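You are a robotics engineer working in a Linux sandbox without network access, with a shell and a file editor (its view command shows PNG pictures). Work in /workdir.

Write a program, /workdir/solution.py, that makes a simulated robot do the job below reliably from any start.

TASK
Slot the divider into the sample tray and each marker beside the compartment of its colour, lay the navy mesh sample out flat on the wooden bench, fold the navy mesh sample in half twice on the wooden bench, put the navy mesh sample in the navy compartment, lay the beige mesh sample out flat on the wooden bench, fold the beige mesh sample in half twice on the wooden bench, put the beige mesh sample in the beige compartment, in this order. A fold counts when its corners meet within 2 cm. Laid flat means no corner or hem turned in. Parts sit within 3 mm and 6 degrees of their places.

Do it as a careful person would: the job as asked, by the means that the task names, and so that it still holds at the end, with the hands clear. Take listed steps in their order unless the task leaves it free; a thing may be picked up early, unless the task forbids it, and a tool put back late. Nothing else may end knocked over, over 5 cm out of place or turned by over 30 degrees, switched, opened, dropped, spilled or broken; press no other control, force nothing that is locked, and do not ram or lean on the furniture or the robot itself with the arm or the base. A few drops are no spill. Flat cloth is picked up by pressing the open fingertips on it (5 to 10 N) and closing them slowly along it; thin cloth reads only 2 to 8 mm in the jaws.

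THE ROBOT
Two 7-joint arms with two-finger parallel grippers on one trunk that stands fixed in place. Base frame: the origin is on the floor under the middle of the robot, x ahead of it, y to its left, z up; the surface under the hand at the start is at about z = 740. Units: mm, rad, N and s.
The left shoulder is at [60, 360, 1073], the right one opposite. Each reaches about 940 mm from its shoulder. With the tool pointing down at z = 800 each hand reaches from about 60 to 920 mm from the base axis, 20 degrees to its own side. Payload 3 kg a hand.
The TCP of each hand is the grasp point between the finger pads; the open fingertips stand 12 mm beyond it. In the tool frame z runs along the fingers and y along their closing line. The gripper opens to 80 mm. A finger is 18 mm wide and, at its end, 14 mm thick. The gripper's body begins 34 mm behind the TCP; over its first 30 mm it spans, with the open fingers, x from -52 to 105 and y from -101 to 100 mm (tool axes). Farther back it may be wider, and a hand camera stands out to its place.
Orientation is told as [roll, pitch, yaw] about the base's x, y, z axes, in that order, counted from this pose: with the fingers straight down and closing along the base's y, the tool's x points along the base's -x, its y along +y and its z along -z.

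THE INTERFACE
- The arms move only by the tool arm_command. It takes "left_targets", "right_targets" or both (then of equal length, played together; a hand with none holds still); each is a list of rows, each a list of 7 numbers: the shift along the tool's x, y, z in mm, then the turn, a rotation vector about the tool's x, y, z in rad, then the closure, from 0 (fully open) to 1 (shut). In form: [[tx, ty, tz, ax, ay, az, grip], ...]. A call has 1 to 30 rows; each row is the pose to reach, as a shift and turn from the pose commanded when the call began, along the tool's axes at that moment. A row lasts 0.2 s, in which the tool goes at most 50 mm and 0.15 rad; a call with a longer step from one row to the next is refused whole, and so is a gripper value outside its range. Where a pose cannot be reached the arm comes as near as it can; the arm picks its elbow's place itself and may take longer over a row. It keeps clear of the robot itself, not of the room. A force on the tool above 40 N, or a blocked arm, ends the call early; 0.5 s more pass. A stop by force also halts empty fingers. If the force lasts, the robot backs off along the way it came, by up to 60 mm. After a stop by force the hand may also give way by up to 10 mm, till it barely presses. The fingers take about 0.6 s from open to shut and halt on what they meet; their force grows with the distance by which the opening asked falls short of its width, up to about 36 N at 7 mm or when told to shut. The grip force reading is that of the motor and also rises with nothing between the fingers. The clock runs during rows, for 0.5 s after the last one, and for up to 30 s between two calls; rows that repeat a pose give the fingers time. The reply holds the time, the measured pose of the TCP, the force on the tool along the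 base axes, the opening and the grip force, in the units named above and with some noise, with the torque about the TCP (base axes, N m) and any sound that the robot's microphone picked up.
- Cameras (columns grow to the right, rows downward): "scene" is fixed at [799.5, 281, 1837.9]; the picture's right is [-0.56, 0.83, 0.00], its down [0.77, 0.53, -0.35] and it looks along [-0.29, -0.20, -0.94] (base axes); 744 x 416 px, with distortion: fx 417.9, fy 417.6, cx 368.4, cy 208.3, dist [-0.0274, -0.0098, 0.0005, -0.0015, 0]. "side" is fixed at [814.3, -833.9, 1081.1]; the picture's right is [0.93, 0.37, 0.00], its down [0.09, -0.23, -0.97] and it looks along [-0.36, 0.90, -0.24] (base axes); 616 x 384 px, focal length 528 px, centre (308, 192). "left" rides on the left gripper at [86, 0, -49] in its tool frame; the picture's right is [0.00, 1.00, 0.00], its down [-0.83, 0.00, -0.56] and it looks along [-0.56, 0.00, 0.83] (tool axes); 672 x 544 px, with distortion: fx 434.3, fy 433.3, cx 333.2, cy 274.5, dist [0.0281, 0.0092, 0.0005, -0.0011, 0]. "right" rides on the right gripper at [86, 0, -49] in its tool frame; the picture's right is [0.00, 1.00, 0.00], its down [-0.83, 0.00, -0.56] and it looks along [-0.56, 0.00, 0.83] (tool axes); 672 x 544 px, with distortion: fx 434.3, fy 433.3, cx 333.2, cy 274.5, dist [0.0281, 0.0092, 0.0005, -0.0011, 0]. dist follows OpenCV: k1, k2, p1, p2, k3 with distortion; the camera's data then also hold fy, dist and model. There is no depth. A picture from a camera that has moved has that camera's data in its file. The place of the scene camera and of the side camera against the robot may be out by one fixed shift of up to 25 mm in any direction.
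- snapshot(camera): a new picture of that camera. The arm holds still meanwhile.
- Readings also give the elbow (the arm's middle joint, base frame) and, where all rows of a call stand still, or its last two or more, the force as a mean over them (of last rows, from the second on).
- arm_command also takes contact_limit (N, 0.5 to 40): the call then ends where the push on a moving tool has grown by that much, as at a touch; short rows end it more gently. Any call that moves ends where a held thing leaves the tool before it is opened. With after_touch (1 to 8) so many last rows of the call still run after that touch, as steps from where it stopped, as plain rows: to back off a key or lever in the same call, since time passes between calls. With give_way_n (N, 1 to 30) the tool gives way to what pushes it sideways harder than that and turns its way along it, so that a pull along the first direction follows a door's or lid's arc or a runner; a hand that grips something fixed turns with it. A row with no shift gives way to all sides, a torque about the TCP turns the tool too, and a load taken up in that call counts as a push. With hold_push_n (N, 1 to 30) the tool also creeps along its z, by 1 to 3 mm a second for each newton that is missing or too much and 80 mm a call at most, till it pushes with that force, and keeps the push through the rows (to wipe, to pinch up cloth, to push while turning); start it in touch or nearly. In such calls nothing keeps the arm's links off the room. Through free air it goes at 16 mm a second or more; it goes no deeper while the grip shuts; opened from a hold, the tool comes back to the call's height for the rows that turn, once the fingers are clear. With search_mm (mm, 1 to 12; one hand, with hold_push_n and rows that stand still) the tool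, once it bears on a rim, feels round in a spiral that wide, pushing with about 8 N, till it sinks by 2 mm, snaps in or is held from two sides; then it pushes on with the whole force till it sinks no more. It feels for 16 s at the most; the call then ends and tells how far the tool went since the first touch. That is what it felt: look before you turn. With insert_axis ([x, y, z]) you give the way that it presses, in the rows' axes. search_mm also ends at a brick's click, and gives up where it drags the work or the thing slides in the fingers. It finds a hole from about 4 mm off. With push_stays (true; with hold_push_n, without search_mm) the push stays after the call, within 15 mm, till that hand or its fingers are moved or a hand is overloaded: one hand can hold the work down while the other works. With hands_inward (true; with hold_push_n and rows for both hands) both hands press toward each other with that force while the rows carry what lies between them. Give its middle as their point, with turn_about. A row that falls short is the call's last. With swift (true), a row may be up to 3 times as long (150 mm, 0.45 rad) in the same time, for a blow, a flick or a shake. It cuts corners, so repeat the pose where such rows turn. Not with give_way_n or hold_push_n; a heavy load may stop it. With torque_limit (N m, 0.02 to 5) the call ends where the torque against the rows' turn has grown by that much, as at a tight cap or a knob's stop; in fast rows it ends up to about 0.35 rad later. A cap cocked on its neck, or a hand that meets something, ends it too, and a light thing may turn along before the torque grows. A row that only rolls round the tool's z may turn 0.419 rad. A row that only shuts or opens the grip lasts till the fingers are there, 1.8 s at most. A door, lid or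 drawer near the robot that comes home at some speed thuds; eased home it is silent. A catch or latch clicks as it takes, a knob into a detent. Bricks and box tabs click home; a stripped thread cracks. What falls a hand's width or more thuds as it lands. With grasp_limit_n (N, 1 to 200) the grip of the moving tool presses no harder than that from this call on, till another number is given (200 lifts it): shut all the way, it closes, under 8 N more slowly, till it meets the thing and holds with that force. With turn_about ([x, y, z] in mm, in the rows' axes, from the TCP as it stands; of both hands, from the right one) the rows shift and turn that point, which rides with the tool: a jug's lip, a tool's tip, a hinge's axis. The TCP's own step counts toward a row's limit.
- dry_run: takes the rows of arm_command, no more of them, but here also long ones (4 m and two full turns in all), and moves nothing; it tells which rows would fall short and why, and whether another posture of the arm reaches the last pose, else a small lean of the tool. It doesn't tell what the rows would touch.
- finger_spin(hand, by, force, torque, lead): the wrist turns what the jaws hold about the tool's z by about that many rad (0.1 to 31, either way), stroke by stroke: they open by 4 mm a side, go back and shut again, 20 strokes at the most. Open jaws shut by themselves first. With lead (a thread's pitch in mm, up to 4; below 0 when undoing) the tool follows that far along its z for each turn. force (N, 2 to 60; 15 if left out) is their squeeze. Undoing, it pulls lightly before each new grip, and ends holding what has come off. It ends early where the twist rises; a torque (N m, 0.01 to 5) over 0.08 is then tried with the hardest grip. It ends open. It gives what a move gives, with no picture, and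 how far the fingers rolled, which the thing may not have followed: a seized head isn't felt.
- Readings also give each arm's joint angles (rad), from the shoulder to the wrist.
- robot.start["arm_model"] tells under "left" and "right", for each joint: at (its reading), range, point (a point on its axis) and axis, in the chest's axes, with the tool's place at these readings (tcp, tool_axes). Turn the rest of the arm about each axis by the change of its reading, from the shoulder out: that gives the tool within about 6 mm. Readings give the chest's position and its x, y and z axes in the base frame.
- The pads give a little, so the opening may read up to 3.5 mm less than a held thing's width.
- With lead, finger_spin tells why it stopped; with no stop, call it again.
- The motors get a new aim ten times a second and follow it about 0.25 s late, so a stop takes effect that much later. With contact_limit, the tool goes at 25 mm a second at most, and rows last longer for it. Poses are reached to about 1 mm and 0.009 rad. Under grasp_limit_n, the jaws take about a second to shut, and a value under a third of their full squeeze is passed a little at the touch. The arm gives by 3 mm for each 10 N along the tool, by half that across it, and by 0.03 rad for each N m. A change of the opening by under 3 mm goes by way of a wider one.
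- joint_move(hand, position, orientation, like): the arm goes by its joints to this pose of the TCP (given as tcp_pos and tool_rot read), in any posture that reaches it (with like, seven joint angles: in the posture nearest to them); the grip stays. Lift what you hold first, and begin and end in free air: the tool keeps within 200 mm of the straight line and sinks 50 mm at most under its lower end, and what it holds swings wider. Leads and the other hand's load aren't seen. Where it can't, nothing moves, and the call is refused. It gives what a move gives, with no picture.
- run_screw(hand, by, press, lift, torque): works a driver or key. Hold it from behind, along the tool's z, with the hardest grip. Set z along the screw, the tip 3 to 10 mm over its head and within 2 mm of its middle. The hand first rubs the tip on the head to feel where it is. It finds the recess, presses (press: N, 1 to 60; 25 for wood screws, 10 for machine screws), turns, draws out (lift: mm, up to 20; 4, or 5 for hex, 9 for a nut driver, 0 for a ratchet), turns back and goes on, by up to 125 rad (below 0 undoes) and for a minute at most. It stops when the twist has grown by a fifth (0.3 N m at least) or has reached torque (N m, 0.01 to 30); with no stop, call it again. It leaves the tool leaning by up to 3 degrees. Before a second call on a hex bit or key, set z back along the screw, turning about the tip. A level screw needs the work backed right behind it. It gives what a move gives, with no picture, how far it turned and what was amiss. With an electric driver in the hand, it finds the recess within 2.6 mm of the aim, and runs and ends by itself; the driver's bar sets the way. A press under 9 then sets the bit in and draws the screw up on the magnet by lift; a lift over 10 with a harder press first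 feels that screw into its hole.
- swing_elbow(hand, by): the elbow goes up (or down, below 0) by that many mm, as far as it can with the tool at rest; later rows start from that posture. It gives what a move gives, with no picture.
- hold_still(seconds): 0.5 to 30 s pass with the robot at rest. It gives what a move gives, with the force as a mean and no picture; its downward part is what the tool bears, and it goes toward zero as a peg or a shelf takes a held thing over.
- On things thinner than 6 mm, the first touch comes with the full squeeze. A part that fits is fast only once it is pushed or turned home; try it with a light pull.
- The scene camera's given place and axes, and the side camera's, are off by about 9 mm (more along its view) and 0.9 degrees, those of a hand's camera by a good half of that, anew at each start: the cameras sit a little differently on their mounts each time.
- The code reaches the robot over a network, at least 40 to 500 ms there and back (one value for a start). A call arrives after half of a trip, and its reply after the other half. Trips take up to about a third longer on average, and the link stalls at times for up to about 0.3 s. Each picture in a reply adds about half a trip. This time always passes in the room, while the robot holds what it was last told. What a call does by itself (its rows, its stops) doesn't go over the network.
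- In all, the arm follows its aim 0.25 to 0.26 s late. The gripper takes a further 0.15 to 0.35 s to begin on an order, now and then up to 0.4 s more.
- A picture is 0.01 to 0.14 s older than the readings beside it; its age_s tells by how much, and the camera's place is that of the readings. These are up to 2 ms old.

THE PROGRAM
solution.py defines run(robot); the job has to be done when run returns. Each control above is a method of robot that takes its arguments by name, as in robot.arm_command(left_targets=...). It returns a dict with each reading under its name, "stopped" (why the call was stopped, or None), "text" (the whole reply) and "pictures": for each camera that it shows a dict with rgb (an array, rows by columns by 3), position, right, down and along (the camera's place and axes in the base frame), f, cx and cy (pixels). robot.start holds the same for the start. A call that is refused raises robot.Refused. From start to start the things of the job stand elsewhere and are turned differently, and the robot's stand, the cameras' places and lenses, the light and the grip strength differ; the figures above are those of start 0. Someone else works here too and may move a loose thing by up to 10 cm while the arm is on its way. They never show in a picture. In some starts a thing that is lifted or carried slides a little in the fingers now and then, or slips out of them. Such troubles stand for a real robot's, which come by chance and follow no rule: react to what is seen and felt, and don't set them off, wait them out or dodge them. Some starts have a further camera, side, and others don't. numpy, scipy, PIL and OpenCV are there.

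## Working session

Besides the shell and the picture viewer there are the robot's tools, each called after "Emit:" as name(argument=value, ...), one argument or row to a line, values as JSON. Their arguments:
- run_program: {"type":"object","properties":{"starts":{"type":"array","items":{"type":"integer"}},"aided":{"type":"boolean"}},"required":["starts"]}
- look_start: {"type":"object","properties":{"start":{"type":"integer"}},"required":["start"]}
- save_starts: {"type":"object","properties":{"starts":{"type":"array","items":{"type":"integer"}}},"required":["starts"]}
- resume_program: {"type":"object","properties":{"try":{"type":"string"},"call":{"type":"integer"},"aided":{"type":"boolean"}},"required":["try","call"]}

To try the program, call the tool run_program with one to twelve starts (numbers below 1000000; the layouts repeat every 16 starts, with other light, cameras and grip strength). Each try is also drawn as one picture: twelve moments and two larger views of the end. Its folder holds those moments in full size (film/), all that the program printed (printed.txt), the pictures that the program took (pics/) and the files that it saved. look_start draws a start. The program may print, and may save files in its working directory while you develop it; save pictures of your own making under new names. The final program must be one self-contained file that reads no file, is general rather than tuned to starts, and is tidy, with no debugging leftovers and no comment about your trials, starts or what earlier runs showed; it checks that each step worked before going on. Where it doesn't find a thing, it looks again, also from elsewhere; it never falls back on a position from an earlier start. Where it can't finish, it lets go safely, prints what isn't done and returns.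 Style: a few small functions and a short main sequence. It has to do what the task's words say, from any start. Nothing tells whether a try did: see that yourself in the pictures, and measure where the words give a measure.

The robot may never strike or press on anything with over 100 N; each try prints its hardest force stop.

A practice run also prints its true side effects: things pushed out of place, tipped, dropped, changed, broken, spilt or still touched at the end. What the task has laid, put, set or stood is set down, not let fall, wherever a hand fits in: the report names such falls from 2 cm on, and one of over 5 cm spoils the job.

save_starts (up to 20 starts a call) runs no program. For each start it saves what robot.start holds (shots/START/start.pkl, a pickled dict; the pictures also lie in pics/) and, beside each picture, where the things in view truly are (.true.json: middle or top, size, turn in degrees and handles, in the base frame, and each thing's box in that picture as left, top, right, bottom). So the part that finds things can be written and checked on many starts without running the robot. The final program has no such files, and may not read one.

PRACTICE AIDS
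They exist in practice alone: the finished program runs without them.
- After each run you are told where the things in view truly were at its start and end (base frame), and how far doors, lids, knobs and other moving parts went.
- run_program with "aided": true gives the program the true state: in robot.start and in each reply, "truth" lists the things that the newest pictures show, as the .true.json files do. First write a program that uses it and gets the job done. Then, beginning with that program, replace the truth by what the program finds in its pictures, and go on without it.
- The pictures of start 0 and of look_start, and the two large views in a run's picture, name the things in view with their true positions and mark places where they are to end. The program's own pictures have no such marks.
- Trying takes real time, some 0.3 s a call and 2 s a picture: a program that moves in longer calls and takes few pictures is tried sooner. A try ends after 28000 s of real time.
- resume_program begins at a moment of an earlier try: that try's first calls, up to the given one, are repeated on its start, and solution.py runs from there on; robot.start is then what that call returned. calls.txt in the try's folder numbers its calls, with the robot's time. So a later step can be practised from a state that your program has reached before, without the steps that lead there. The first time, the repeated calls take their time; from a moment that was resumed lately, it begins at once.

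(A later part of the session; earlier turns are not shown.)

View /workdir/v/a.png

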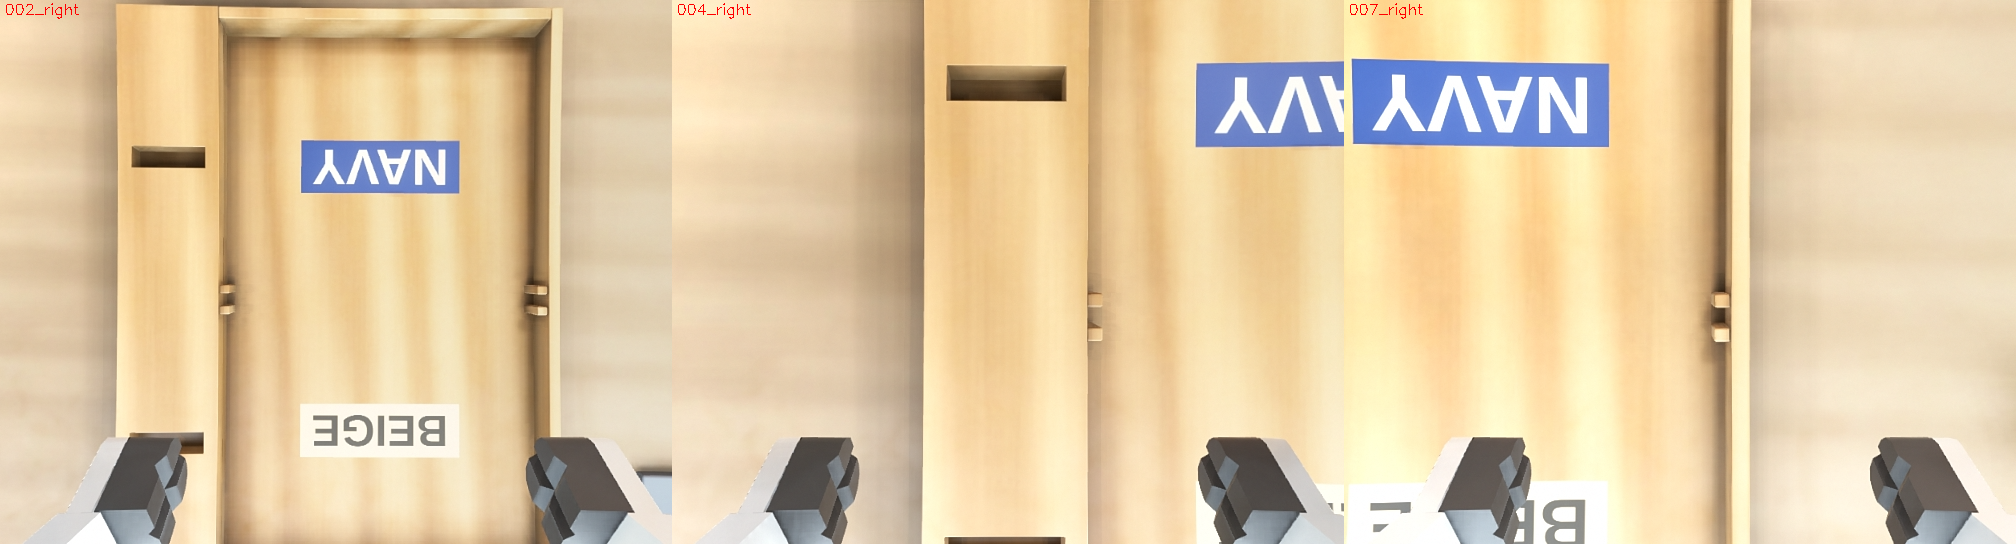

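```bash
cd /workdir; mkdir -p lib; cat > lib/00_head.py <<'EOF'
"""Fits out the sample tray, then lays out, folds and stows the two mesh samples.

Units are mm, rad and N, all in the robot's base frame.
"""
import cv2
import numpy as np
from scipy import ndimage
from scipy.optimize import least_squares
from scipy.spatial.transform import Rotation

HANDS = ("left", "right")
SIDE = {"left": 1, "right": -1}
OTHER = {"left": "right", "right": "left"}
UP = np.array([0.0, 0.0, 1.0])
BENCH = 740.0
TIP = 12.0                              # the fingertips stand this far beyond the TCP
LENS = np.array([86.0, 0.0, -49.0])     # a hand's camera in its tool frame
LENS_PITCH = 0.594                      # the camera looks this far ahead of the fingers


class Trouble(Exception):
    """A step cannot be done."""


# ---------------------------------------------------------------- geometry

def vec(*values):
    return np.array(values, float)


def at(point, z):
    return vec(point[0], point[1], z)


def heading(angle):
    return vec(np.cos(angle), np.sin(angle), 0)


def bearing(direction):
    return np.arctan2(direction[1], direction[0])


def span(a, b=(0, 0)):
    """Distance in the plane of the bench."""
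    return np.hypot(a[0] - b[0], a[1] - b[1])


def wrap(angle, period=2 * np.pi, middle=0.0):
    return (angle - middle + period / 2) % period - period / 2 + middle


def spin(rotation_vector):
    return cv2.Rodrigues(np.array(rotation_vector, float))[0]


def turn_of(matrix):
    return Rotation.from_matrix(matrix).as_rotvec()


def tool(yaw=0.0, pitch=0.0, roll=0.0):
    """Axes of a hand; with no pitch and roll its fingers point straight down."""
    return Rotation.from_euler("xyz", [roll, pitch, yaw]).as_matrix() * [-1, 1, -1]


EOF
cat > lib/10_arms.py <<'EOF'
# ---------------------------------------------------------------- arms

class Arms:
    """Moves the hands to poses in the base frame and keeps the newest readings."""

    def __init__(self, robot):
        self.robot = robot
        self.now = robot.start
        self.chest = np.array(robot.start["chest position"])
        self.model = robot.start["arm_model"]
        self.gap = {hand: min(80.0, robot.start[hand + "_grip_width"]) for hand in HANDS}
        self.lens = {hand: np.zeros(6) for hand in HANDS}

    def pos(self, hand):
        return np.array(self.now[hand + "_tcp_pos"])

    def axes(self, hand):
        roll, pitch, yaw = self.now[hand + "_tool_rot"]
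        return tool(yaw, pitch, roll)

    def width(self, hand):
        return self.now[hand + "_grip_width"]

    def force(self, hand):
        return np.array(self.now.get(hand + "_mean force", self.now[hand + "_contact_force"]))

    def forward(self, hand, joints):
        model = self.model[hand]
        pos, axes = np.array(model["tcp"]), np.array(model["tool_axes"]).T
        for i in range(6, -1, -1):
            turn = spin(np.multiply(model["axis"][i], joints[i] - model["at"][i]))
            pos, axes = turn @ (pos - model["point"][i]) + model["point"][i], turn @ axes
        return pos + self.chest, axes

    def posture(self, hand, pos, axes):
        """Elbow-up joint angles for a pose, well inside their ranges, or None."""
        low, high = np.array(self.model[hand]["range"]).T + [[0.12], [-0.12]]
        high[3], low[3] = high[3] - 0.05, 0.6
        swing = -bearing(pos - self.chest - self.model[hand]["point"][0])
        roll = wrap(bearing(axes[:, 1]) - np.pi / 2 + swing, middle=(low[6] + high[6]) / 2)
        easy = np.clip([swing, 0.3, 0, 1.9, 0, 1.0, roll], low + 0.01, high - 0.01)

        def misfit(joints):
            p, a = self.forward(hand, joints)
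            return np.r_[p - pos, 200 * cv2.Rodrigues(a @ axes.T)[0].ravel(), (joints - easy) * [1, .1, 1.5, .1, 1, .1, .1]]

        fit = least_squares(misfit, easy, bounds=(low, high), max_nfev=30, ftol=1e-4)
        return fit.x if np.linalg.norm(fit.fun[:6]) < 2 else None

    def reaches(self, hand, pos, axes):
        return self.posture(hand, pos, axes) is not None

    def glide(self, ways, step=35, rows=1, **options):
        """Takes each hand through its list of (position, axes, gap); what is None or left out stays."""
        poses = {hand: [(self.pos(hand), self.axes(hand), self.gap[hand])] for hand in ways}
        for leg in zip(*ways.values()):
            starts = [poses[hand][-1] for hand in ways]
            ends = [[old if new is None else new for old, new in zip(start, (*goal, None, None))]
                    for start, goal in zip(starts, leg)]
            turns = [turn_of(a[1].T @ b[1]) for a, b in zip(starts, ends)]
            count = int(np.ceil(max(rows, *[np.linalg.norm(turn) / 0.14 for turn in turns],
                                    *[np.linalg.norm(b[0] - a[0]) / step for a, b in zip(starts, ends)])))
            for hand, a, b, turn in zip(ways, starts, ends, turns):
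                poses[hand] += [(a[0] + (b[0] - a[0]) * u, a[1] @ spin(turn * u), a[2] + (b[2] - a[2]) * u)
                                for u in np.arange(1, count + 1) / count]
        for first in range(0, len(poses[hand]) - 1, 30):
            targets = {}
            for hand, path in poses.items():
                origin, frame, _ = path[first]
                targets[hand + "_targets"] = [
                    [*(frame.T @ (p - origin)).tolist(), *turn_of(frame.T @ a).tolist(), float(np.clip(1 - gap / 80, 0, 1))]
                    for p, a, gap in path[first + 1:first + 31]]
                self.gap[hand] = path[first:first + 31][-1][2]
            self.now = self.robot.arm_command(**targets, **options)
            if self.now["stopped"]:
                return False
        return True

    def move(self, hand, pos=None, axes=None, gap=None, **options):
        return self.glide({hand: [(pos, axes, gap)]}, **options)

    def shift(self, hand, by, **options):
        return self.move(hand, self.pos(hand) + by, **options)

    def settle(self, hand, pos, axes, within=0.4):
        """Moves to a pose and takes out what is left of the error."""
        for _ in range(5):
            if not self.move(hand, pos, axes, step=25, rows=2):
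                return False
            if max(np.linalg.norm(pos - self.pos(hand)), 200 * np.linalg.norm(turn_of(axes @ self.axes(hand).T))) < within:
                break
        return np.linalg.norm(pos - self.pos(hand)) < 5

    def travel(self, hand, pos, axes):
        """Goes through free air to a pose, and arrives with the elbow up."""
        joints = self.posture(hand, pos, axes)
        if joints is None:
            return False
        if self.pos(hand)[2] < BENCH + 170:
            self.move(hand, at(self.pos(hand), BENCH + 180))
        above = at(pos, max(pos[2], BENCH + 180))
        angles = Rotation.from_matrix(axes * [-1, 1, -1]).as_euler("xyz")
        try:
            self.now = self.robot.joint_move(hand=hand, position=above.tolist(), orientation=angles.tolist(),
                                             like=joints.tolist())
        except self.robot.Refused as why:
            log('refused', why)
            return False
        if above[2] > pos[2]:
            self.move(hand, pos, axes)
        return np.linalg.norm(pos - self.pos(hand)) < 15

    def park(self, hand):
        spot = vec(330, 690 * SIDE[hand], BENCH + 380)
        if np.linalg.norm(self.pos(hand) - spot) > 30:
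            self.travel(hand, spot, tool(0.6 * SIDE[hand]))

    def photo(self, hand):
        return View(self.robot.snapshot(camera=hand)["pictures"][hand], self.lens[hand])

    def look(self, hand, spot, distance, tilt=0.2, yaw=0.0):
        """A picture of a spot; the view slants more and more till the arm can take it."""
        for slant in np.arange(tilt, 1.0, 0.1):
            axes = tool(yaw, LENS_PITCH - slant - 0.13)
            camera = spot + distance * (UP * np.cos(slant) - heading(yaw) * np.sin(slant))
            if self.travel(hand, camera - axes @ LENS, axes):
                self.now = self.robot.hold_still(seconds=0.5)
                return self.photo(hand)
        return None


EOF
cat > lib/20_view.py <<'EOF'
# ---------------------------------------------------------------- pictures

class View:
    """A picture with its camera; lens is the camera's turn and shift on its mount."""

    def __init__(self, picture, lens):
        self.rgb = np.asarray(picture["rgb"], np.float32)
        self.lens = lens
        self.place = np.array(picture["position"], float)
        self.frame = np.array([picture["right"], picture["down"], picture["along"]], float).T
        self.inner = np.array([[picture["f"], 0, picture["cx"]],
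                               [0, picture.get("fy", picture["f"]), picture["cy"]], [0, 0, 1]])
        self.dist = np.array(picture.get("dist", [0] * 5), float)

    def camera(self):
        return self.place + self.frame @ self.lens[3:], self.frame @ spin(self.lens[:3])

    def pixels(self, points):
        place, frame = self.camera()
        x, y, z = np.moveaxis((points - place) @ frame, -1, 0)
        x, y = (np.clip(v / np.maximum(z, 1), -1.5, 1.5) for v in (x, y))
        k1, k2, p1, p2, k3 = self.dist
        r = x * x + y * y
        bulge = 1 + r * (k1 + r * (k2 + r * k3))
        u = x * bulge + 2 * p1 * x * y + p2 * (r + 2 * x * x)
        v = y * bulge + 2 * p2 * x * y + p1 * (r + 2 * y * y)
        return np.stack([u, v], -1) * np.diag(self.inner)[:2] + self.inner[:2, 2]

    def on_plane(self, pixels, z):
        place, frame = self.camera()
        flat = cv2.undistortPoints(np.reshape(pixels, (-1, 1, 2)).astype(float), self.inner, self.dist)[:, 0]
        rays = np.c_[flat, np.ones(len(flat))] @ frame.T
        return place + rays * ((z - place[2]) / np.minimum(rays[:, 2:], -1e-3))


EOF
cat > lib/dev.py <<'EOF'
import os, time, pickle
def log(*a):
    with open('log.txt','a') as f: print(*[np.round(x,2).tolist() if isinstance(x,np.ndarray) else round(float(x),3) if isinstance(x,(float,np.floating)) else x for x in a], file=f)
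def startno(): return int(os.getcwd().split('start')[-1].split('_')[0])
def runno(): return int(os.path.basename(os.getcwd()).split('_')[0])
TRUTH = {}
class Spy:
    def __init__(s, robot):
        s.r = robot; s.start = robot.start; s.Refused = robot.Refused; s.n = 0; s.note(robot.start); s.t0 = time.time()
    def note(s, rep):
        for t in (rep.get('truth') or []):
            if isinstance(t, dict): TRUTH[t['name']] = t
    def __getattr__(s, name):
        def call(**kw):
            t = time.time(); rep = getattr(s.r, name)(**kw); s.note(rep); s.n += 1
            if name == 'snapshot':
                log('  #%d snap %s' % (s.n, kw['camera']))
                if rep.get('truth'): pickle.dump(dict(TRUTH), open('truth_%03d.pkl' % s.n, 'wb'))
            elif 'time' in rep:
                hs = [h for h in HANDS if h+'_targets' in kw or kw.get('hand') == h]
                log('  #%d %s %.0fs t=%.0f' % (s.n, name[:5], time.time()-t, rep['time']), (rep['stopped'] or '')[:60], *['%s %s f%s w%s' % (h[0], rep[h+'_tcp_pos'], rep[h+'_contact_force'], rep[h+'_grip_width']) for h in hs], *([rep['text'][-260:].replace('\n',' ')] if kw.get('search_mm') else []))
            return rep
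        return call

EOF
cat > exp/s1.py <<'EOF'
def run(robot):
    robot = Spy(robot); a = Arms(robot); out = {}
    def keep(name, v):
        out[name] = v and v.__dict__ | {'rgb': v.rgb.astype(np.uint8)}
        log(name, v is not None)
    keep('ovR', a.look('right', vec(600,-330,740), 620, 0.42))
    keep('ovL', a.look('left', vec(600,330,740), 620, 0.42))
    a.park('left'); robot.snapshot(camera='scene')
    T = TRUTH; tray = vec(*T['sample tray']['centre']); rest = vec(*T['divider rest']['centre'])
    keep('t1', a.look('right', tray, 480, 0.2, 0))
    keep('t2', a.look('right', tray, 380, 0.3, 1.57))
    keep('t3', a.look('right', tray, 420, 0.4, -0.9))
    keep('p1', a.look('right', rest-[30,0,0], 430, 0.45, 0.3))
    keep('p2', a.look('right', rest-[30,0,0], 380, 0.5, 1.2))
    for n in ('navy marker','beige marker'):
        c = vec(*T[n]['centre']); yaw = wrap(np.radians(T[n]['yaw']), np.pi, 0.8)
        keep(n[0]+'1', a.look('right', c, 200, 0.45, yaw))
        keep(n[0]+'2', a.look('right', c, 200, 0.6, wrap(yaw+1.57, np.pi, 0.6)))
    a.park('right'); robot.snapshot(camera='scene')
    keep('lt1', a.look('left', tray+[0,60,0], 560, 0.6, -1.2))
    keep('lp', a.look('left', rest-[30,0,0], 420, 0.5, -0.7))
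    for n in ('navy','beige'):
        c = at(T[n+' mesh sample']['centre'], 740)
        keep(n+'A', a.look('left', c, 480, 0.15, 0))
        a.shift('left', vec(0,-40,0)); a.now = robot.hold_still(seconds=0.5); keep(n+'B', a.photo('left'))
        keep(n+'C', a.look('left', c, 450, 0.3, -1.2))
    out['truth'] = dict(T); pickle.dump(out, open('survey.pkl','wb'))
    log(time.time()-robot.t0)
EOF
cat lib/00_head.py lib/dev.py lib/10_arms.py lib/20_view.py exp/s1.py > solution.py
python3 - <<'EOF'
import pickle,time,sys
exec(open('solution.py').read())
class R: pass
r=R(); r.start=pickle.load(open('shots/3/start.pkl','rb')); a=Arms(r)
for h in HANDS:
    print(a.forward(h, r.start[h+'_joint angles']), a.pos(h))
t=time.time()
for h,p,ax in [('right',vec(600,-300,780),tool(1.57)),('right',vec(860,-100,780),tool(1.57)),('right',vec(800,-100,780),tool(1.57)),('left',vec(500,-140,760),tool(0)),('left',vec(330,690,1120),tool(.6)),('right',vec(500,200,760),tool(3.1))]:
    q=a.posture(h,p,ax); print(None if q is None else q.round(2), time.time()-t)
EOF
```

```text
(array([ 675.35932397,  109.0623157 , 1079.95641038]), array([[-9.99999548e-01, -8.85383360e-04,  3.74786024e-04],
       [-8.85426574e-04,  9.99999606e-01, -1.15131665e-04],
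       [-3.74683941e-04, -1.15473458e-04, -9.99999928e-01]])) [ 675.2  108.6 1079.4]
(array([ 495.65280518, -325.35629707,  984.14746934]), array([[-9.99999873e-01,  5.01351727e-04,  5.71252043e-05],
       [ 5.01370567e-04,  9.99999825e-01,  3.30309198e-04],
       [-5.69595926e-05,  3.30337796e-04, -9.99999949e-01]])) [ 495.3 -325.9  984.1]
[-0.01  0.52  0.11  2.22 -0.14  0.41 -1.36] 0.03223156929016113
None 0.04824995994567871
[ 0.28  1.19  0.1   0.92 -0.11  1.03 -1.19] 0.07196760177612305
[0.85 0.81 0.   1.7  0.   0.63 0.85] 0.08445143699645996
[-0.88 -0.41 -0.    2.36 -0.    1.18 -0.28] 0.09973931312561035
None 0.11648440361022949
```

Emit:
run_program(
  starts=[0,1,3,6,9,12,15,18,20,23,27,29],
  aided=true,
)

```text
start 0: the program ran to its end; ended at 91 s after 64 calls; force stops 0; side effects: none; picture: runs/024_start0/film.png
truly, at the start (base frame, mm): tray divider middle [813.0, 50.0, 767.0], turned -90.0 degrees; navy marker middle [784.0, -104.0, 752.0], turned -119.0 degrees; beige marker middle [712.0, 119.0, 766.0], turned -161.0 degrees; navy mesh sample middle [456.0, 407.0, 756.0]; wooden bench top [723.0, -160.0, 740.0], turned -90.0 degrees; navy compartment top [503.0, -269.0, 746.0], turned -90.0 degrees; beige mesh sample middle [768.0, 385.0, 757.0]; beige compartment top [703.0, -269.0, 746.0], turned -90.0 degrees; sample tray middle [603.0, -300.0, 755.0], turned -90.0 degrees; divider rest middle [783.0, 50.0, 749.0], turned -90.0 degrees
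truly, at the end (base frame, mm): tray divider middle [813.0, 50.0, 767.0], turned -90.0 degrees; navy marker middle [784.0, -104.0, 752.0], turned -119.0 degrees; beige marker middle [712.0, 119.0, 766.0], turned -161.0 degrees; navy mesh sample middle [456.0, 407.0, 756.0]; wooden bench top [723.0, -160.0, 740.0], turned -90.0 degrees; navy compartment top [503.0, -269.0, 746.0], turned -90.0 degrees; beige mesh sample middle [768.0, 385.0, 757.0]; beige compartment top [703.0, -269.0, 746.0], turned -90.0 degrees

start 1: the program crashed; ended at 8 s after 8 calls; force stops 0; side effects: none; picture: runs/024_start1/film.png
truly, at the start (base frame, mm): tray divider middle [813.0, -100.0, 767.0], turned -90.0 degrees; navy marker middle [663.0, -133.0, 761.0], turned 16.0 degrees; beige marker middle [677.0, 32.0, 761.0], turned -131.0 degrees; navy mesh sample middle [456.0, 257.0, 756.0]; wooden bench top [723.0, -310.0, 740.0], turned -90.0 degrees; navy compartment top [503.0, -419.0, 746.0], turned -90.0 degrees; beige mesh sample middle [781.0, 281.0, 756.0]; beige compartment top [703.0, -419.0, 746.0], turned -90.0 degrees; sample tray middle [603.0, -450.0, 755.0], turned -90.0 degrees
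truly, at the end (base frame, mm): tray divider middle [813.0, -100.0, 767.0], turned -90.0 degrees; navy marker middle [663.0, -133.0, 761.0], turned 16.0 degrees; beige marker middle [677.0, 32.0, 761.0], turned -131.0 degrees; navy mesh sample middle [456.0, 257.0, 756.0]; wooden bench top [723.0, -310.0, 740.0], turned -90.0 degrees; navy compartment top [503.0, -419.0, 746.0], turned -90.0 degrees; beige mesh sample middle [781.0, 281.0, 756.0]; beige compartment top [703.0, -419.0, 746.0], turned -90.0 degrees
Traceback (most recent call last):
  File "solution.py", line 263, in run
    T = TRUTH; tray = vec(*T['sample tray']['centre']); rest = vec(*T['divider rest']['centre'])
                                                                    ~^^^^^^^^^^^^^^^^
KeyError: 'divider rest'

start 3: the program ran to its end; ended at 73 s after 64 calls; force stops 0; side effects: none; picture: runs/024_start3/film.png
truly, at the start (base frame, mm): tray divider middle [763.0, -150.0, 767.0], turned -90.0 degrees; navy marker middle [633.0, -270.0, 761.0], turned 85.0 degrees; beige marker middle [690.0, -14.0, 767.0], turned -85.0 degrees; navy mesh sample middle [406.0, 206.0, 756.0]; wooden bench top [673.0, -360.0, 740.0], turned -90.0 degrees; navy compartment top [453.0, -469.0, 746.0], turned -90.0 degrees; beige mesh sample middle [732.0, 214.0, 756.0]; beige compartment top [653.0, -469.0, 746.0], turned -90.0 degrees; sample tray middle [553.0, -500.0, 755.0], turned -90.0 degrees; divider rest middle [733.0, -150.0, 749.0], turned -90.0 degrees
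truly, at the end (base frame, mm): tray divider middle [763.0, -150.0, 767.0], turned -90.0 degrees; navy marker middle [633.0, -270.0, 761.0], turned 85.0 degrees; beige marker middle [690.0, -14.0, 767.0], turned -85.0 degrees; navy mesh sample middle [406.0, 206.0, 756.0]; wooden bench top [673.0, -360.0, 740.0], turned -90.0 degrees; navy compartment top [453.0, -469.0, 746.0], turned -90.0 degrees; beige mesh sample middle [732.0, 214.0, 756.0]; beige compartment top [653.0, -469.0, 746.0], turned -90.0 degrees

start 6: the program ran to its end; ended at 84 s after 69 calls; force stops 0; side effects: none; picture: runs/024_start6/film.png
truly, at the start (base frame, mm): tray divider middle [763.0, -200.0, 767.0], turned -90.0 degrees; navy marker middle [624.0, -290.0, 761.0], turned 51.0 degrees; beige marker middle [718.0, -128.0, 770.0], turned 152.0 degrees; navy mesh sample middle [406.0, 157.0, 756.0]; wooden bench top [673.0, -410.0, 740.0], turned -90.0 degrees; navy compartment top [453.0, -519.0, 746.0], turned -90.0 degrees; beige mesh sample middle [755.0, 159.0, 756.0]; beige compartment top [653.0, -519.0, 746.0], turned -90.0 degrees; sample tray middle [553.0, -550.0, 755.0], turned -90.0 degrees; divider rest middle [733.0, -200.0, 749.0], turned -90.0 degrees
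truly, at the end (base frame, mm): tray divider middle [763.0, -200.0, 767.0], turned -90.0 degrees; navy marker middle [624.0, -290.0, 761.0], turned 51.0 degrees; beige marker middle [718.0, -128.0, 770.0], turned 152.0 degrees; navy mesh sample middle [406.0, 157.0, 756.0]; wooden bench top [673.0, -410.0, 740.0], turned -90.0 degrees; navy compartment top [453.0, -519.0, 746.0], turned -90.0 degrees; beige mesh sample middle [755.0, 159.0, 756.0]; beige compartment top [653.0, -519.0, 746.0], turned -90.0 degrees; light switch rocker middle [1085.0, 200.0, 1143.0], turned to 7.0 degrees (shut -7.0, open 7.0); sample tray middle [553.0, -550.0, 755.0], turned -90.0 degrees
truly, parts that move: light switch rocker turns from -7 (shut) to 7 (open) degrees: 7 at the start, 7 to 7 on the way, 7 at the end

start 9: the program ran to its end; ended at 77 s after 59 calls; force stops 0; side effects: none; picture: runs/024_start9/film.png
truly, at the start (base frame, mm): tray divider middle [820.0, -66.0, 767.0], turned -92.0 degrees; navy marker middle [777.0, -88.0, 770.0], turned -153.0 degrees; beige marker middle [731.0, -18.0, 768.0], turned -178.0 degrees; navy mesh sample middle [456.0, 307.0, 756.0]; wooden bench top [723.0, -260.0, 740.0], turned -90.0 degrees; navy compartment top [503.0, -369.0, 746.0], turned -90.0 degrees; beige mesh sample middle [757.0, 314.0, 756.0]; beige compartment top [703.0, -369.0, 746.0], turned -90.0 degrees; sample tray middle [603.0, -400.0, 755.0], turned -90.0 degrees; divider rest middle [790.0, -65.0, 749.0], turned -92.0 degrees
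truly, at the end (base frame, mm): tray divider middle [820.0, -66.0, 767.0], turned -92.0 degrees; navy marker middle [777.0, -88.0, 770.0], turned -153.0 degrees; beige marker middle [731.0, -18.0, 768.0], turned -178.0 degrees; navy mesh sample middle [456.0, 307.0, 756.0]; wooden bench top [723.0, -260.0, 740.0], turned -90.0 degrees; navy compartment top [503.0, -369.0, 746.0], turned -90.0 degrees; beige mesh sample middle [757.0, 314.0, 756.0]; beige compartment top [703.0, -369.0, 746.0], turned -90.0 degrees

start 12: the program ran to its end; ended at 95 s after 69 calls; force stops 0; side effects: none; picture: runs/024_start12/film.png
truly, at the start (base frame, mm): tray divider middle [865.0, -23.0, 767.0], turned -94.0 degrees; navy marker middle [814.0, -89.0, 770.0], turned 162.0 degrees; beige marker middle [769.0, 72.0, 765.0], turned 142.0 degrees; navy mesh sample middle [506.0, 357.0, 756.0]; wooden bench top [773.0, -210.0, 740.0], turned -90.0 degrees; navy compartment top [553.0, -319.0, 746.0], turned -90.0 degrees; beige mesh sample middle [851.0, 387.0, 756.0]; beige compartment top [753.0, -319.0, 746.0], turned -90.0 degrees; sample tray middle [653.0, -350.0, 755.0], turned -90.0 degrees; divider rest middle [835.0, -21.0, 749.0], turned -94.0 degrees
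truly, at the end (base frame, mm): tray divider middle [865.0, -23.0, 767.0], turned -94.0 degrees; navy marker middle [814.0, -89.0, 770.0], turned 162.0 degrees; beige marker middle [769.0, 72.0, 765.0], turned 142.0 degrees; navy mesh sample middle [506.0, 357.0, 756.0]; wooden bench top [773.0, -210.0, 740.0], turned -90.0 degrees; navy compartment top [553.0, -319.0, 746.0], turned -90.0 degrees; beige mesh sample middle [851.0, 387.0, 756.0]; beige compartment top [753.0, -319.0, 746.0], turned -90.0 degrees

start 15: the program ran to its end; ended at 92 s after 59 calls; force stops 0; side effects: none; picture: runs/024_start15/film.png
truly, at the start (base frame, mm): tray divider middle [821.0, -83.0, 767.0], turned -101.0 degrees; navy marker middle [765.0, -91.0, 770.0], turned 102.0 degrees; beige marker middle [747.0, 95.0, 761.0], turned -148.0 degrees; navy mesh sample middle [456.0, 307.0, 756.0]; wooden bench top [723.0, -260.0, 740.0], turned -90.0 degrees; navy compartment top [503.0, -369.0, 746.0], turned -90.0 degrees; beige mesh sample middle [791.0, 328.0, 756.0]; beige compartment top [703.0, -369.0, 746.0], turned -90.0 degrees; sample tray middle [603.0, -400.0, 755.0], turned -90.0 degrees; divider rest middle [792.0, -77.0, 749.0], turned -101.0 degrees
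truly, at the end (base frame, mm): tray divider middle [821.0, -83.0, 767.0], turned -101.0 degrees; navy marker middle [765.0, -91.0, 770.0], turned 102.0 degrees; beige marker middle [747.0, 95.0, 761.0], turned -148.0 degrees; navy mesh sample middle [456.0, 307.0, 756.0]; wooden bench top [723.0, -260.0, 740.0], turned -90.0 degrees; navy compartment top [503.0, -369.0, 746.0], turned -90.0 degrees; beige mesh sample middle [791.0, 328.0, 756.0]; beige compartment top [703.0, -369.0, 746.0], turned -90.0 degrees

start 18: the program ran to its end; ended at 74 s after 64 calls; force stops 0; side effects: none; picture: runs/024_start18/film.png
truly, at the start (base frame, mm): tray divider middle [770.0, 3.0, 767.0], turned -87.0 degrees; navy marker middle [647.0, -63.0, 761.0], turned 11.0 degrees; beige marker middle [587.0, 71.0, 761.0], turned -93.0 degrees; navy mesh sample middle [406.0, 356.0, 756.0]; wooden bench top [673.0, -210.0, 740.0], turned -90.0 degrees; navy compartment top [453.0, -319.0, 746.0], turned -90.0 degrees; beige mesh sample middle [731.0, 338.0, 757.0]; beige compartment top [653.0, -319.0, 746.0], turned -90.0 degrees; divider rest middle [740.0, 1.0, 749.0], turned -87.0 degrees; sample tray middle [553.0, -350.0, 755.0], turned -90.0 degrees
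truly, at the end (base frame, mm): tray divider middle [770.0, 3.0, 767.0], turned -87.0 degrees; navy marker middle [647.0, -63.0, 761.0], turned 11.0 degrees; beige marker middle [587.0, 71.0, 761.0], turned -93.0 degrees; navy mesh sample middle [406.0, 356.0, 756.0]; wooden bench top [673.0, -210.0, 740.0], turned -90.0 degrees; navy compartment top [453.0, -319.0, 746.0], turned -90.0 degrees; beige mesh sample middle [731.0, 338.0, 757.0]; beige compartment top [653.0, -319.0, 746.0], turned -90.0 degrees; light switch rocker middle [1086.0, 400.0, 1143.0], turned to 7.0 degrees (shut -7.0, open 7.0)
truly, parts that move: light switch rocker turns from -7 (shut) to 7 (open) degrees: 7 at the start, 7 to 7 on the way, 7 at the end

start 20: the program crashed; ended at 11 s after 8 calls; force stops 0; side effects: none; picture: runs/024_start20/film.png
truly, at the start (base frame, mm): tray divider middle [813.0, 0.0, 767.0], turned -90.0 degrees; navy marker middle [742.0, -107.0, 770.0], turned -40.0 degrees; beige marker middle [674.0, 43.0, 761.0], turned 44.0 degrees; navy mesh sample middle [456.0, 357.0, 756.0]; wooden bench top [723.0, -210.0, 740.0], turned -90.0 degrees; navy compartment top [503.0, -319.0, 746.0], turned -90.0 degrees; beige mesh sample middle [779.0, 360.0, 756.0]; beige compartment top [703.0, -319.0, 746.0], turned -90.0 degrees; sample tray middle [603.0, -350.0, 755.0], turned -90.0 degrees
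truly, at the end (base frame, mm): tray divider middle [813.0, 0.0, 767.0], turned -90.0 degrees; navy marker middle [742.0, -107.0, 770.0], turned -40.0 degrees; beige marker middle [674.0, 43.0, 761.0], turned 44.0 degrees; navy mesh sample middle [456.0, 357.0, 756.0]; wooden bench top [723.0, -210.0, 740.0], turned -90.0 degrees; navy compartment top [503.0, -319.0, 746.0], turned -90.0 degrees; beige mesh sample middle [779.0, 360.0, 756.0]; beige compartment top [703.0, -319.0, 746.0], turned -90.0 degrees
Traceback (most recent call last):
  File "solution.py", line 263, in run
    T = TRUTH; tray = vec(*T['sample tray']['centre']); rest = vec(*T['divider rest']['centre'])
                                                                    ~^^^^^^^^^^^^^^^^
KeyError: 'divider rest'

start 23: the program ran to its end; ended at 76 s after 59 calls; force stops 0; side effects: none; picture: runs/024_start23/film.png
truly, at the start (base frame, mm): tray divider middle [813.0, -50.0, 767.0], turned -90.0 degrees; navy marker middle [665.0, -65.0, 761.0], turned -81.0 degrees; beige marker middle [718.0, 60.0, 767.0], turned 13.0 degrees; navy mesh sample middle [456.0, 307.0, 756.0]; wooden bench top [723.0, -260.0, 740.0], turned -90.0 degrees; navy compartment top [503.0, -369.0, 746.0], turned -90.0 degrees; beige mesh sample middle [761.0, 333.0, 756.0]; beige compartment top [703.0, -369.0, 746.0], turned -90.0 degrees; sample tray middle [603.0, -400.0, 755.0], turned -90.0 degrees; divider rest middle [783.0, -50.0, 749.0], turned -90.0 degrees
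truly, at the end (base frame, mm): tray divider middle [813.0, -50.0, 767.0], turned -90.0 degrees; navy marker middle [665.0, -65.0, 761.0], turned -81.0 degrees; beige marker middle [718.0, 60.0, 767.0], turned 13.0 degrees; navy mesh sample middle [456.0, 307.0, 756.0]; wooden bench top [723.0, -260.0, 740.0], turned -90.0 degrees; navy compartment top [503.0, -369.0, 746.0], turned -90.0 degrees; beige mesh sample middle [761.0, 333.0, 756.0]; beige compartment top [703.0, -369.0, 746.0], turned -90.0 degrees

start 27: the program ran to its end; ended at 94 s after 64 calls; force stops 0; side effects: none; picture: runs/024_start27/film.png
truly, at the start (base frame, mm): tray divider middle [813.0, -50.0, 767.0], turned -90.0 degrees; navy marker middle [714.0, -122.0, 766.0], turned 176.0 degrees; beige marker middle [673.0, -19.0, 761.0], turned -153.0 degrees; navy mesh sample middle [456.0, 307.0, 756.0]; wooden bench top [723.0, -260.0, 740.0], turned -90.0 degrees; navy compartment top [503.0, -369.0, 746.0], turned -90.0 degrees; beige mesh sample middle [777.0, 330.0, 756.0]; beige compartment top [703.0, -369.0, 746.0], turned -90.0 degrees; sample tray middle [603.0, -400.0, 755.0], turned -90.0 degrees; divider rest middle [783.0, -50.0, 749.0], turned -90.0 degrees
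truly, at the end (base frame, mm): tray divider middle [813.0, -50.0, 767.0], turned -90.0 degrees; navy marker middle [714.0, -122.0, 766.0], turned 176.0 degrees; beige marker middle [673.0, -19.0, 761.0], turned -153.0 degrees; navy mesh sample middle [456.0, 307.0, 756.0]; wooden bench top [723.0, -260.0, 740.0], turned -90.0 degrees; navy compartment top [503.0, -369.0, 746.0], turned -90.0 degrees; beige mesh sample middle [777.0, 330.0, 756.0]; beige compartment top [703.0, -369.0, 746.0], turned -90.0 degrees

start 29: the program ran to its end; ended at 95 s after 64 calls; force stops 0; side effects: none; picture: runs/024_start29/film.png
truly, at the start (base frame, mm): tray divider middle [820.0, -67.0, 767.0], turned -91.0 degrees; navy marker middle [730.0, -165.0, 768.0], turned 20.0 degrees; beige marker middle [656.0, 20.0, 761.0], turned 140.0 degrees; navy mesh sample middle [456.0, 307.0, 756.0]; wooden bench top [723.0, -260.0, 740.0], turned -90.0 degrees; navy compartment top [503.0, -369.0, 746.0], turned -90.0 degrees; beige mesh sample middle [774.0, 330.0, 756.0]; beige compartment top [703.0, -369.0, 746.0], turned -90.0 degrees; sample tray middle [603.0, -400.0, 755.0], turned -90.0 degrees; divider rest middle [790.0, -66.0, 749.0], turned -91.0 degrees
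truly, at the end (base frame, mm): tray divider middle [820.0, -67.0, 767.0], turned -91.0 degrees; navy marker middle [730.0, -165.0, 768.0], turned 20.0 degrees; beige marker middle [656.0, 20.0, 761.0], turned 140.0 degrees; navy mesh sample middle [456.0, 307.0, 756.0]; wooden bench top [723.0, -260.0, 740.0], turned -90.0 degrees; navy compartment top [503.0, -369.0, 746.0], turned -90.0 degrees; beige mesh sample middle [774.0, 330.0, 756.0]; beige compartment top [703.0, -369.0, 746.0], turned -90.0 degrees; light switch rocker middle [1135.0, 350.0, 1143.0], turned to 7.0 degrees (shut -7.0, open 7.0)
truly, parts that move: light switch rocker turns from -7 (shut) to 7 (open) degrees: 7 at the start, 7 to 7 on the way, 7 at the end
```

```bash
cd /workdir; cut -c1-130 runs/024_start0/log.txt | head -24; grep -c False runs/024*/log.txt; grep -h refused runs/024*/log.txt | cut -c1-200 | sort | uniq -c; tail -qn1 runs/024*/log.txt
```

```text
  #1 joint 3s t=2  r [430.3, -330.2, 1253.5] f[-0.5, -0.4, -0.5] w80.1
  #2 hold_ 2s t=4 
  #3 snap right
ovR True
  #4 joint 2s t=6  l [430.9, 330.7, 1253.2] f[-0.2, 0.6, 1.0] w79.9
  #5 hold_ 3s t=7 
  #6 snap left
ovL True
  #7 joint 4s t=10  l [329.8, 690.1, 1119.9] f[0.4, 0.9, 0.1] w79.9
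  #8 snap scene
  #9 joint 2s t=13  r [578.3, -300.0, 1155.2] f[0.8, 0.5, 0.3] w80.1
  #10 hold_ 2s t=14 
  #11 snap right
t1 True
  #12 joint 3s t=18  r [602.8, -335.7, 1055.8] f[0.3, 0.3, 0.7] w80.1
  #13 hold_ 2s t=19 
  #14 snap right
t2 True
  #15 joint 5s t=24  r [552.7, -236.4, 1087.5] f[0.5, -0.2, 0.3] w80.1
  #16 hold_ 2s t=25 
  #17 snap right
t3 True
  #18 joint 3s t=28  r [655.7, 20.1, 1085.8] f[1.4, -0.2, 0.8] w80.1
  #19 hold_ 1s t=30 
runs/024_start0/log.txt:1
runs/024_start1/log.txt:0
runs/024_start12/log.txt:0
runs/024_start15/log.txt:2
runs/024_start18/log.txt:1
runs/024_start20/log.txt:0
runs/024_start23/log.txt:2
runs/024_start27/log.txt:1
runs/024_start29/log.txt:1
runs/024_start3/log.txt:1
runs/024_start6/log.txt:0
runs/024_start9/log.txt:2
150.384
  #8 snap scene
143.429
125.016
112.23
  #8 snap scene
114.763
136.311
138.15
135.195
147.582
122.547
```

```bash
cd /workdir
cat > sv.py <<'EOF'
import pickle, glob, sys, numpy as np, cv2
src = ''.join(open(f).read() for f in sorted(glob.glob('/workdir/lib/[0-8]*.py')))
exec(src); log = lambda *a: None
def load(path):
    d = pickle.load(open(path,'rb')); out = {}; lens = {'left': np.zeros(6), 'right': np.zeros(6)}
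    for k, v in d.items():
        if k == 'truth' or v is None: out[k] = v; continue
        w = View.__new__(View); w.__dict__.update(v); w.rgb = w.rgb.astype(np.float32)
        w.lens = lens['left' if k[:2] in ('lt','lp','na','be') or k=='ovL' else 'right']; out[k] = w
    out['lens'] = lens
    return out
SV = {int(p.split('start')[1].split('/')[0]): p for p in glob.glob('/workdir/runs/024_*/survey.pkl')}
def sheet(ims, cols, w=None, out='/workdir/v/a.png', labels=None):
    ims = [np.clip(i,0,255).astype(np.uint8) for i in ims]
    ims = [cv2.cvtColor(i, cv2.COLOR_GRAY2RGB) if i.ndim==2 else i for i in ims]
    if w: ims = [cv2.resize(i,(w,int(i.shape[0]*w/i.shape[1])),interpolation=cv2.INTER_AREA if w<i.shape[1] else cv2.INTER_CUBIC) for i in ims]
    H = max(i.shape[0] for i in ims); W = max(i.shape[1] for i in ims); rows = -(-len(ims)//cols)
    S = np.zeros((rows*H, cols*W, 3), np.uint8)
    for k,i in enumerate(ims):
        y,x = k//cols*H, k%cols*W; S[y:y+i.shape[0], x:x+i.shape[1]] = i
        if labels: cv2.putText(S,str(labels[k]),(x+3,y+14),0,0.5,(255,0,0),1)
    cv2.imwrite(out, S[...,::-1])
EOF
grep False runs/024*/log.txt | sed 's/runs.024_//' | tr '\n' ' '
python3 - <<'EOF'
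exec(open('/workdir/sv.py').read())
ims=[];L=[]
for s in sorted(SV):
    d=load(SV[s]); ims+= [d['ovR'].rgb, d['p1'].rgb]; L+=[s,s]
sheet(ims,5,400,labels=L)
EOF
```

```text
start0/log.txt:b2 False start15/log.txt:n1 False start15/log.txt:b2 False start18/log.txt:n2 False start23/log.txt:n1 False start23/log.txt:b2 False start27/log.txt:b2 False start29/log.txt:n2 False start3/log.txt:b1 False start9/log.txt:n2 False start9/log.txt:b2 False 
```

View /workdir/v/a.png

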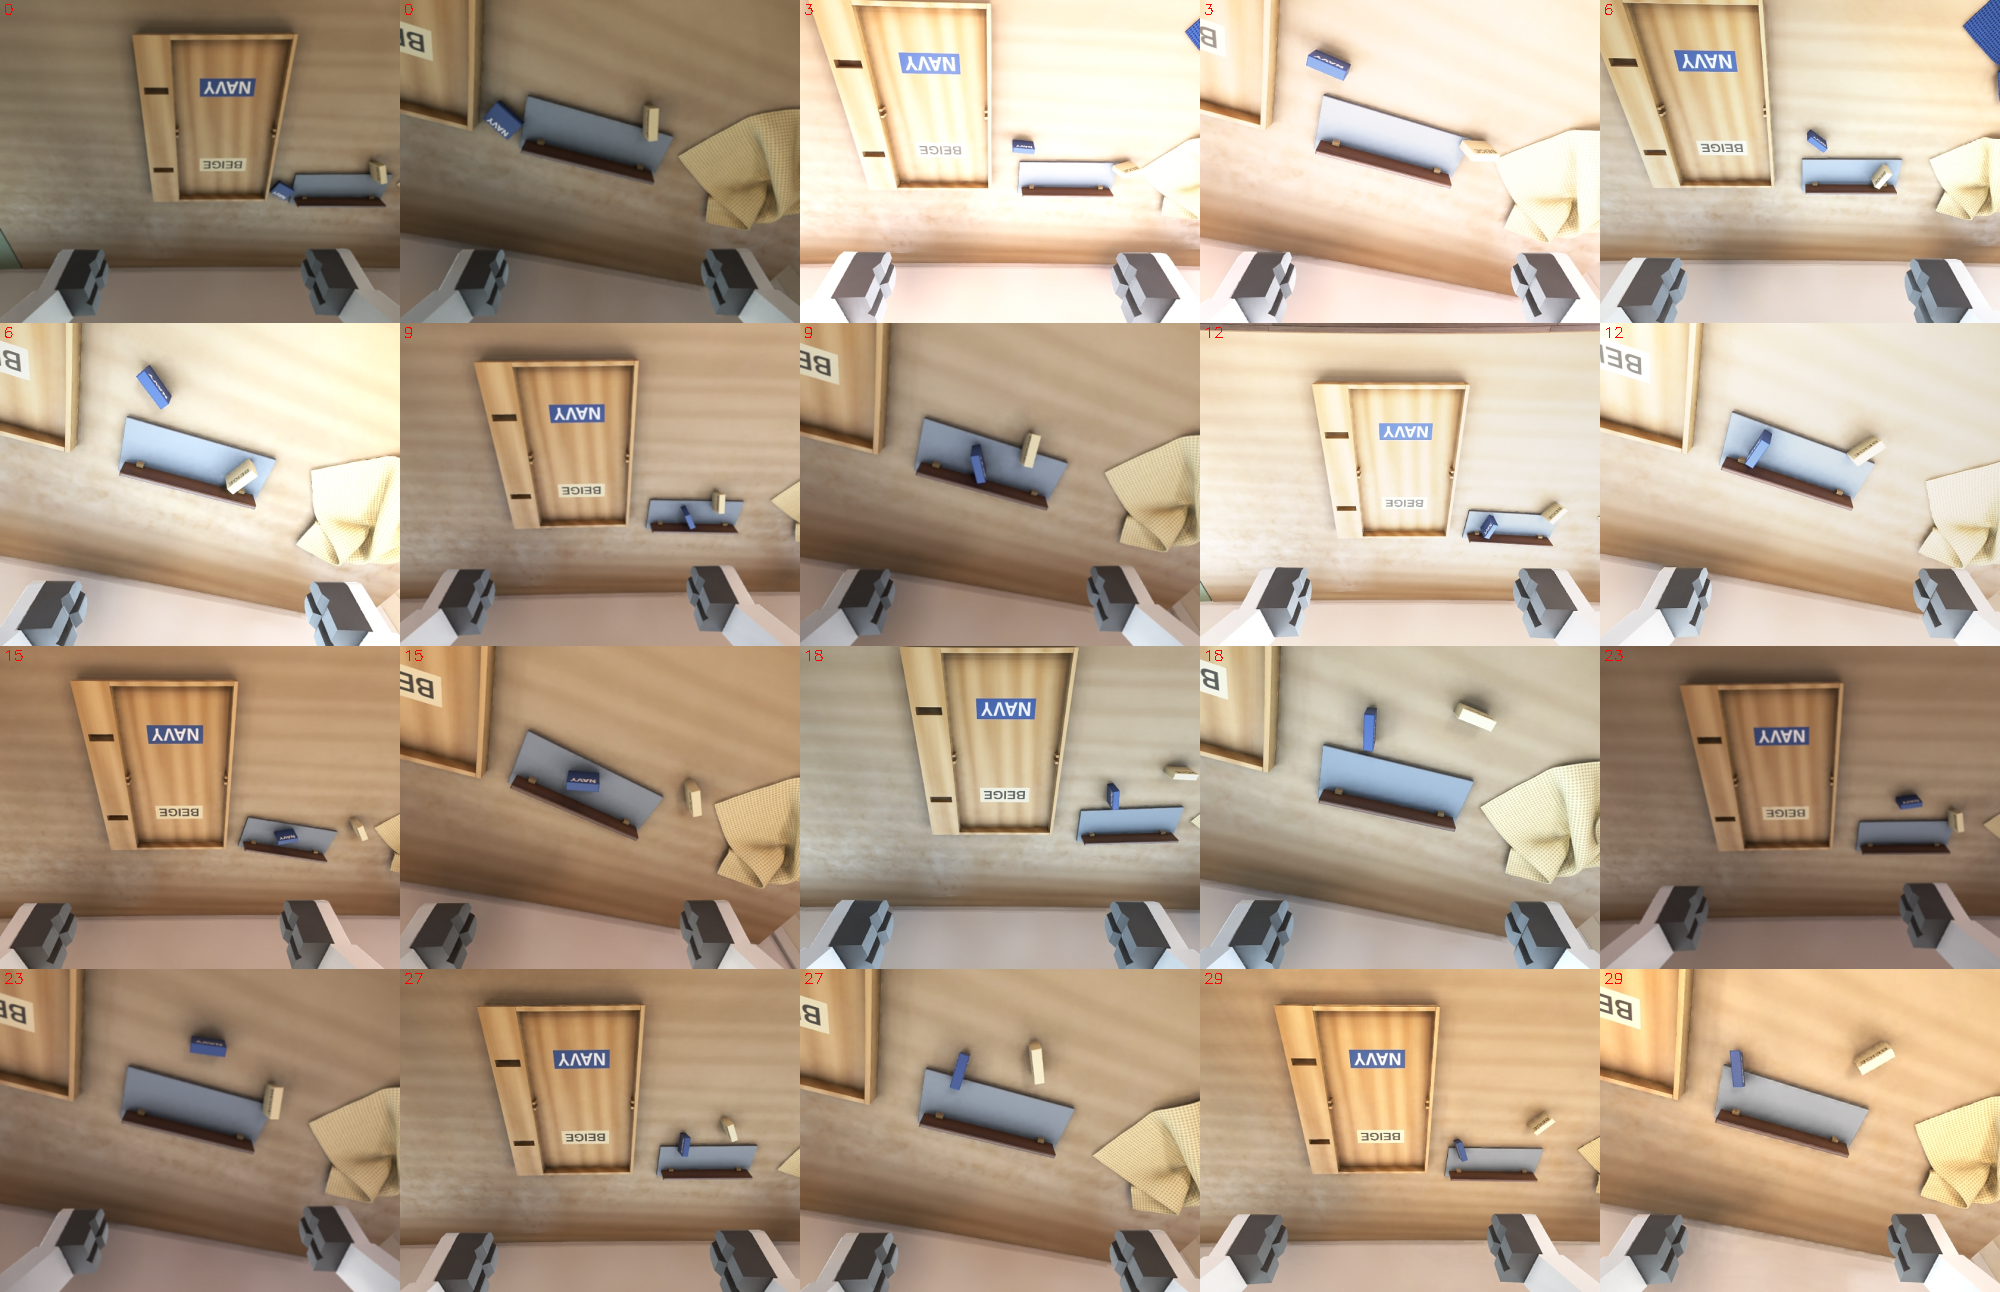

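```bash
cd /workdir; python3 - <<'EOF'
exec(open('/workdir/sv.py').read())
ims=[];L=[]
for s in sorted(SV):
    d=load(SV[s])
    for k in ('n1','n2','b1','b2'):
        v=d[k]
        if v is None: continue
        c=v.pixels(vec(*d['truth'][('navy' if k[0]=='n' else 'beige')+' marker']['centre'])).astype(int)
        ims.append(v.rgb[c[1]-110:c[1]+110,c[0]-120:c[0]+120]); L.append(f'{s}{k}')
sheet(ims,8,labels=L)
ims=[];L=[]
for s in sorted(SV):
    d=load(SV[s]); ims+= [d['beigeA'].rgb[:440]]; L+=[s]
ims+=[load(SV[s])['navyA'].rgb[:440] for s in (0,23)]; L+=[0,23]
sheet(ims,4,500,out='/workdir/v/b.png',labels=L)
print(load(SV[0])['truth']['navy marker'], load(SV[0])['truth']['beige marker'], load(SV[0])['truth']['sample tray'],load(SV[0])['truth']['tray divider'])
EOF
```

```text
{'name': 'navy marker', 'centre': [784.0, -104.0, 752.0], 'size': [50.0, 14.0, 42.0], 'yaw': -119.0, 'tilt': 94, 'foot_top_z': [740.0, 763.0]} {'name': 'beige marker', 'centre': [712.0, 119.0, 766.0], 'size': [50.0, 14.0, 42.0], 'yaw': -161.0, 'tilt': 13, 'foot_top_z': [740.0, 792.0]} {'name': 'sample tray', 'centre': [603.0, -300.0, 755.0], 'size': [310.0, 410.0, 30.0], 'yaw': -90.0, 'tilt': 0, 'foot_top_z': [740.0, 770.0]} {'name': 'tray divider', 'centre': [813.0, 50.0, 767.0], 'size': [231.0, 8.0, 36.0], 'yaw': -90.0, 'tilt': 0, 'foot_top_z': [749.0, 785.0]}
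```

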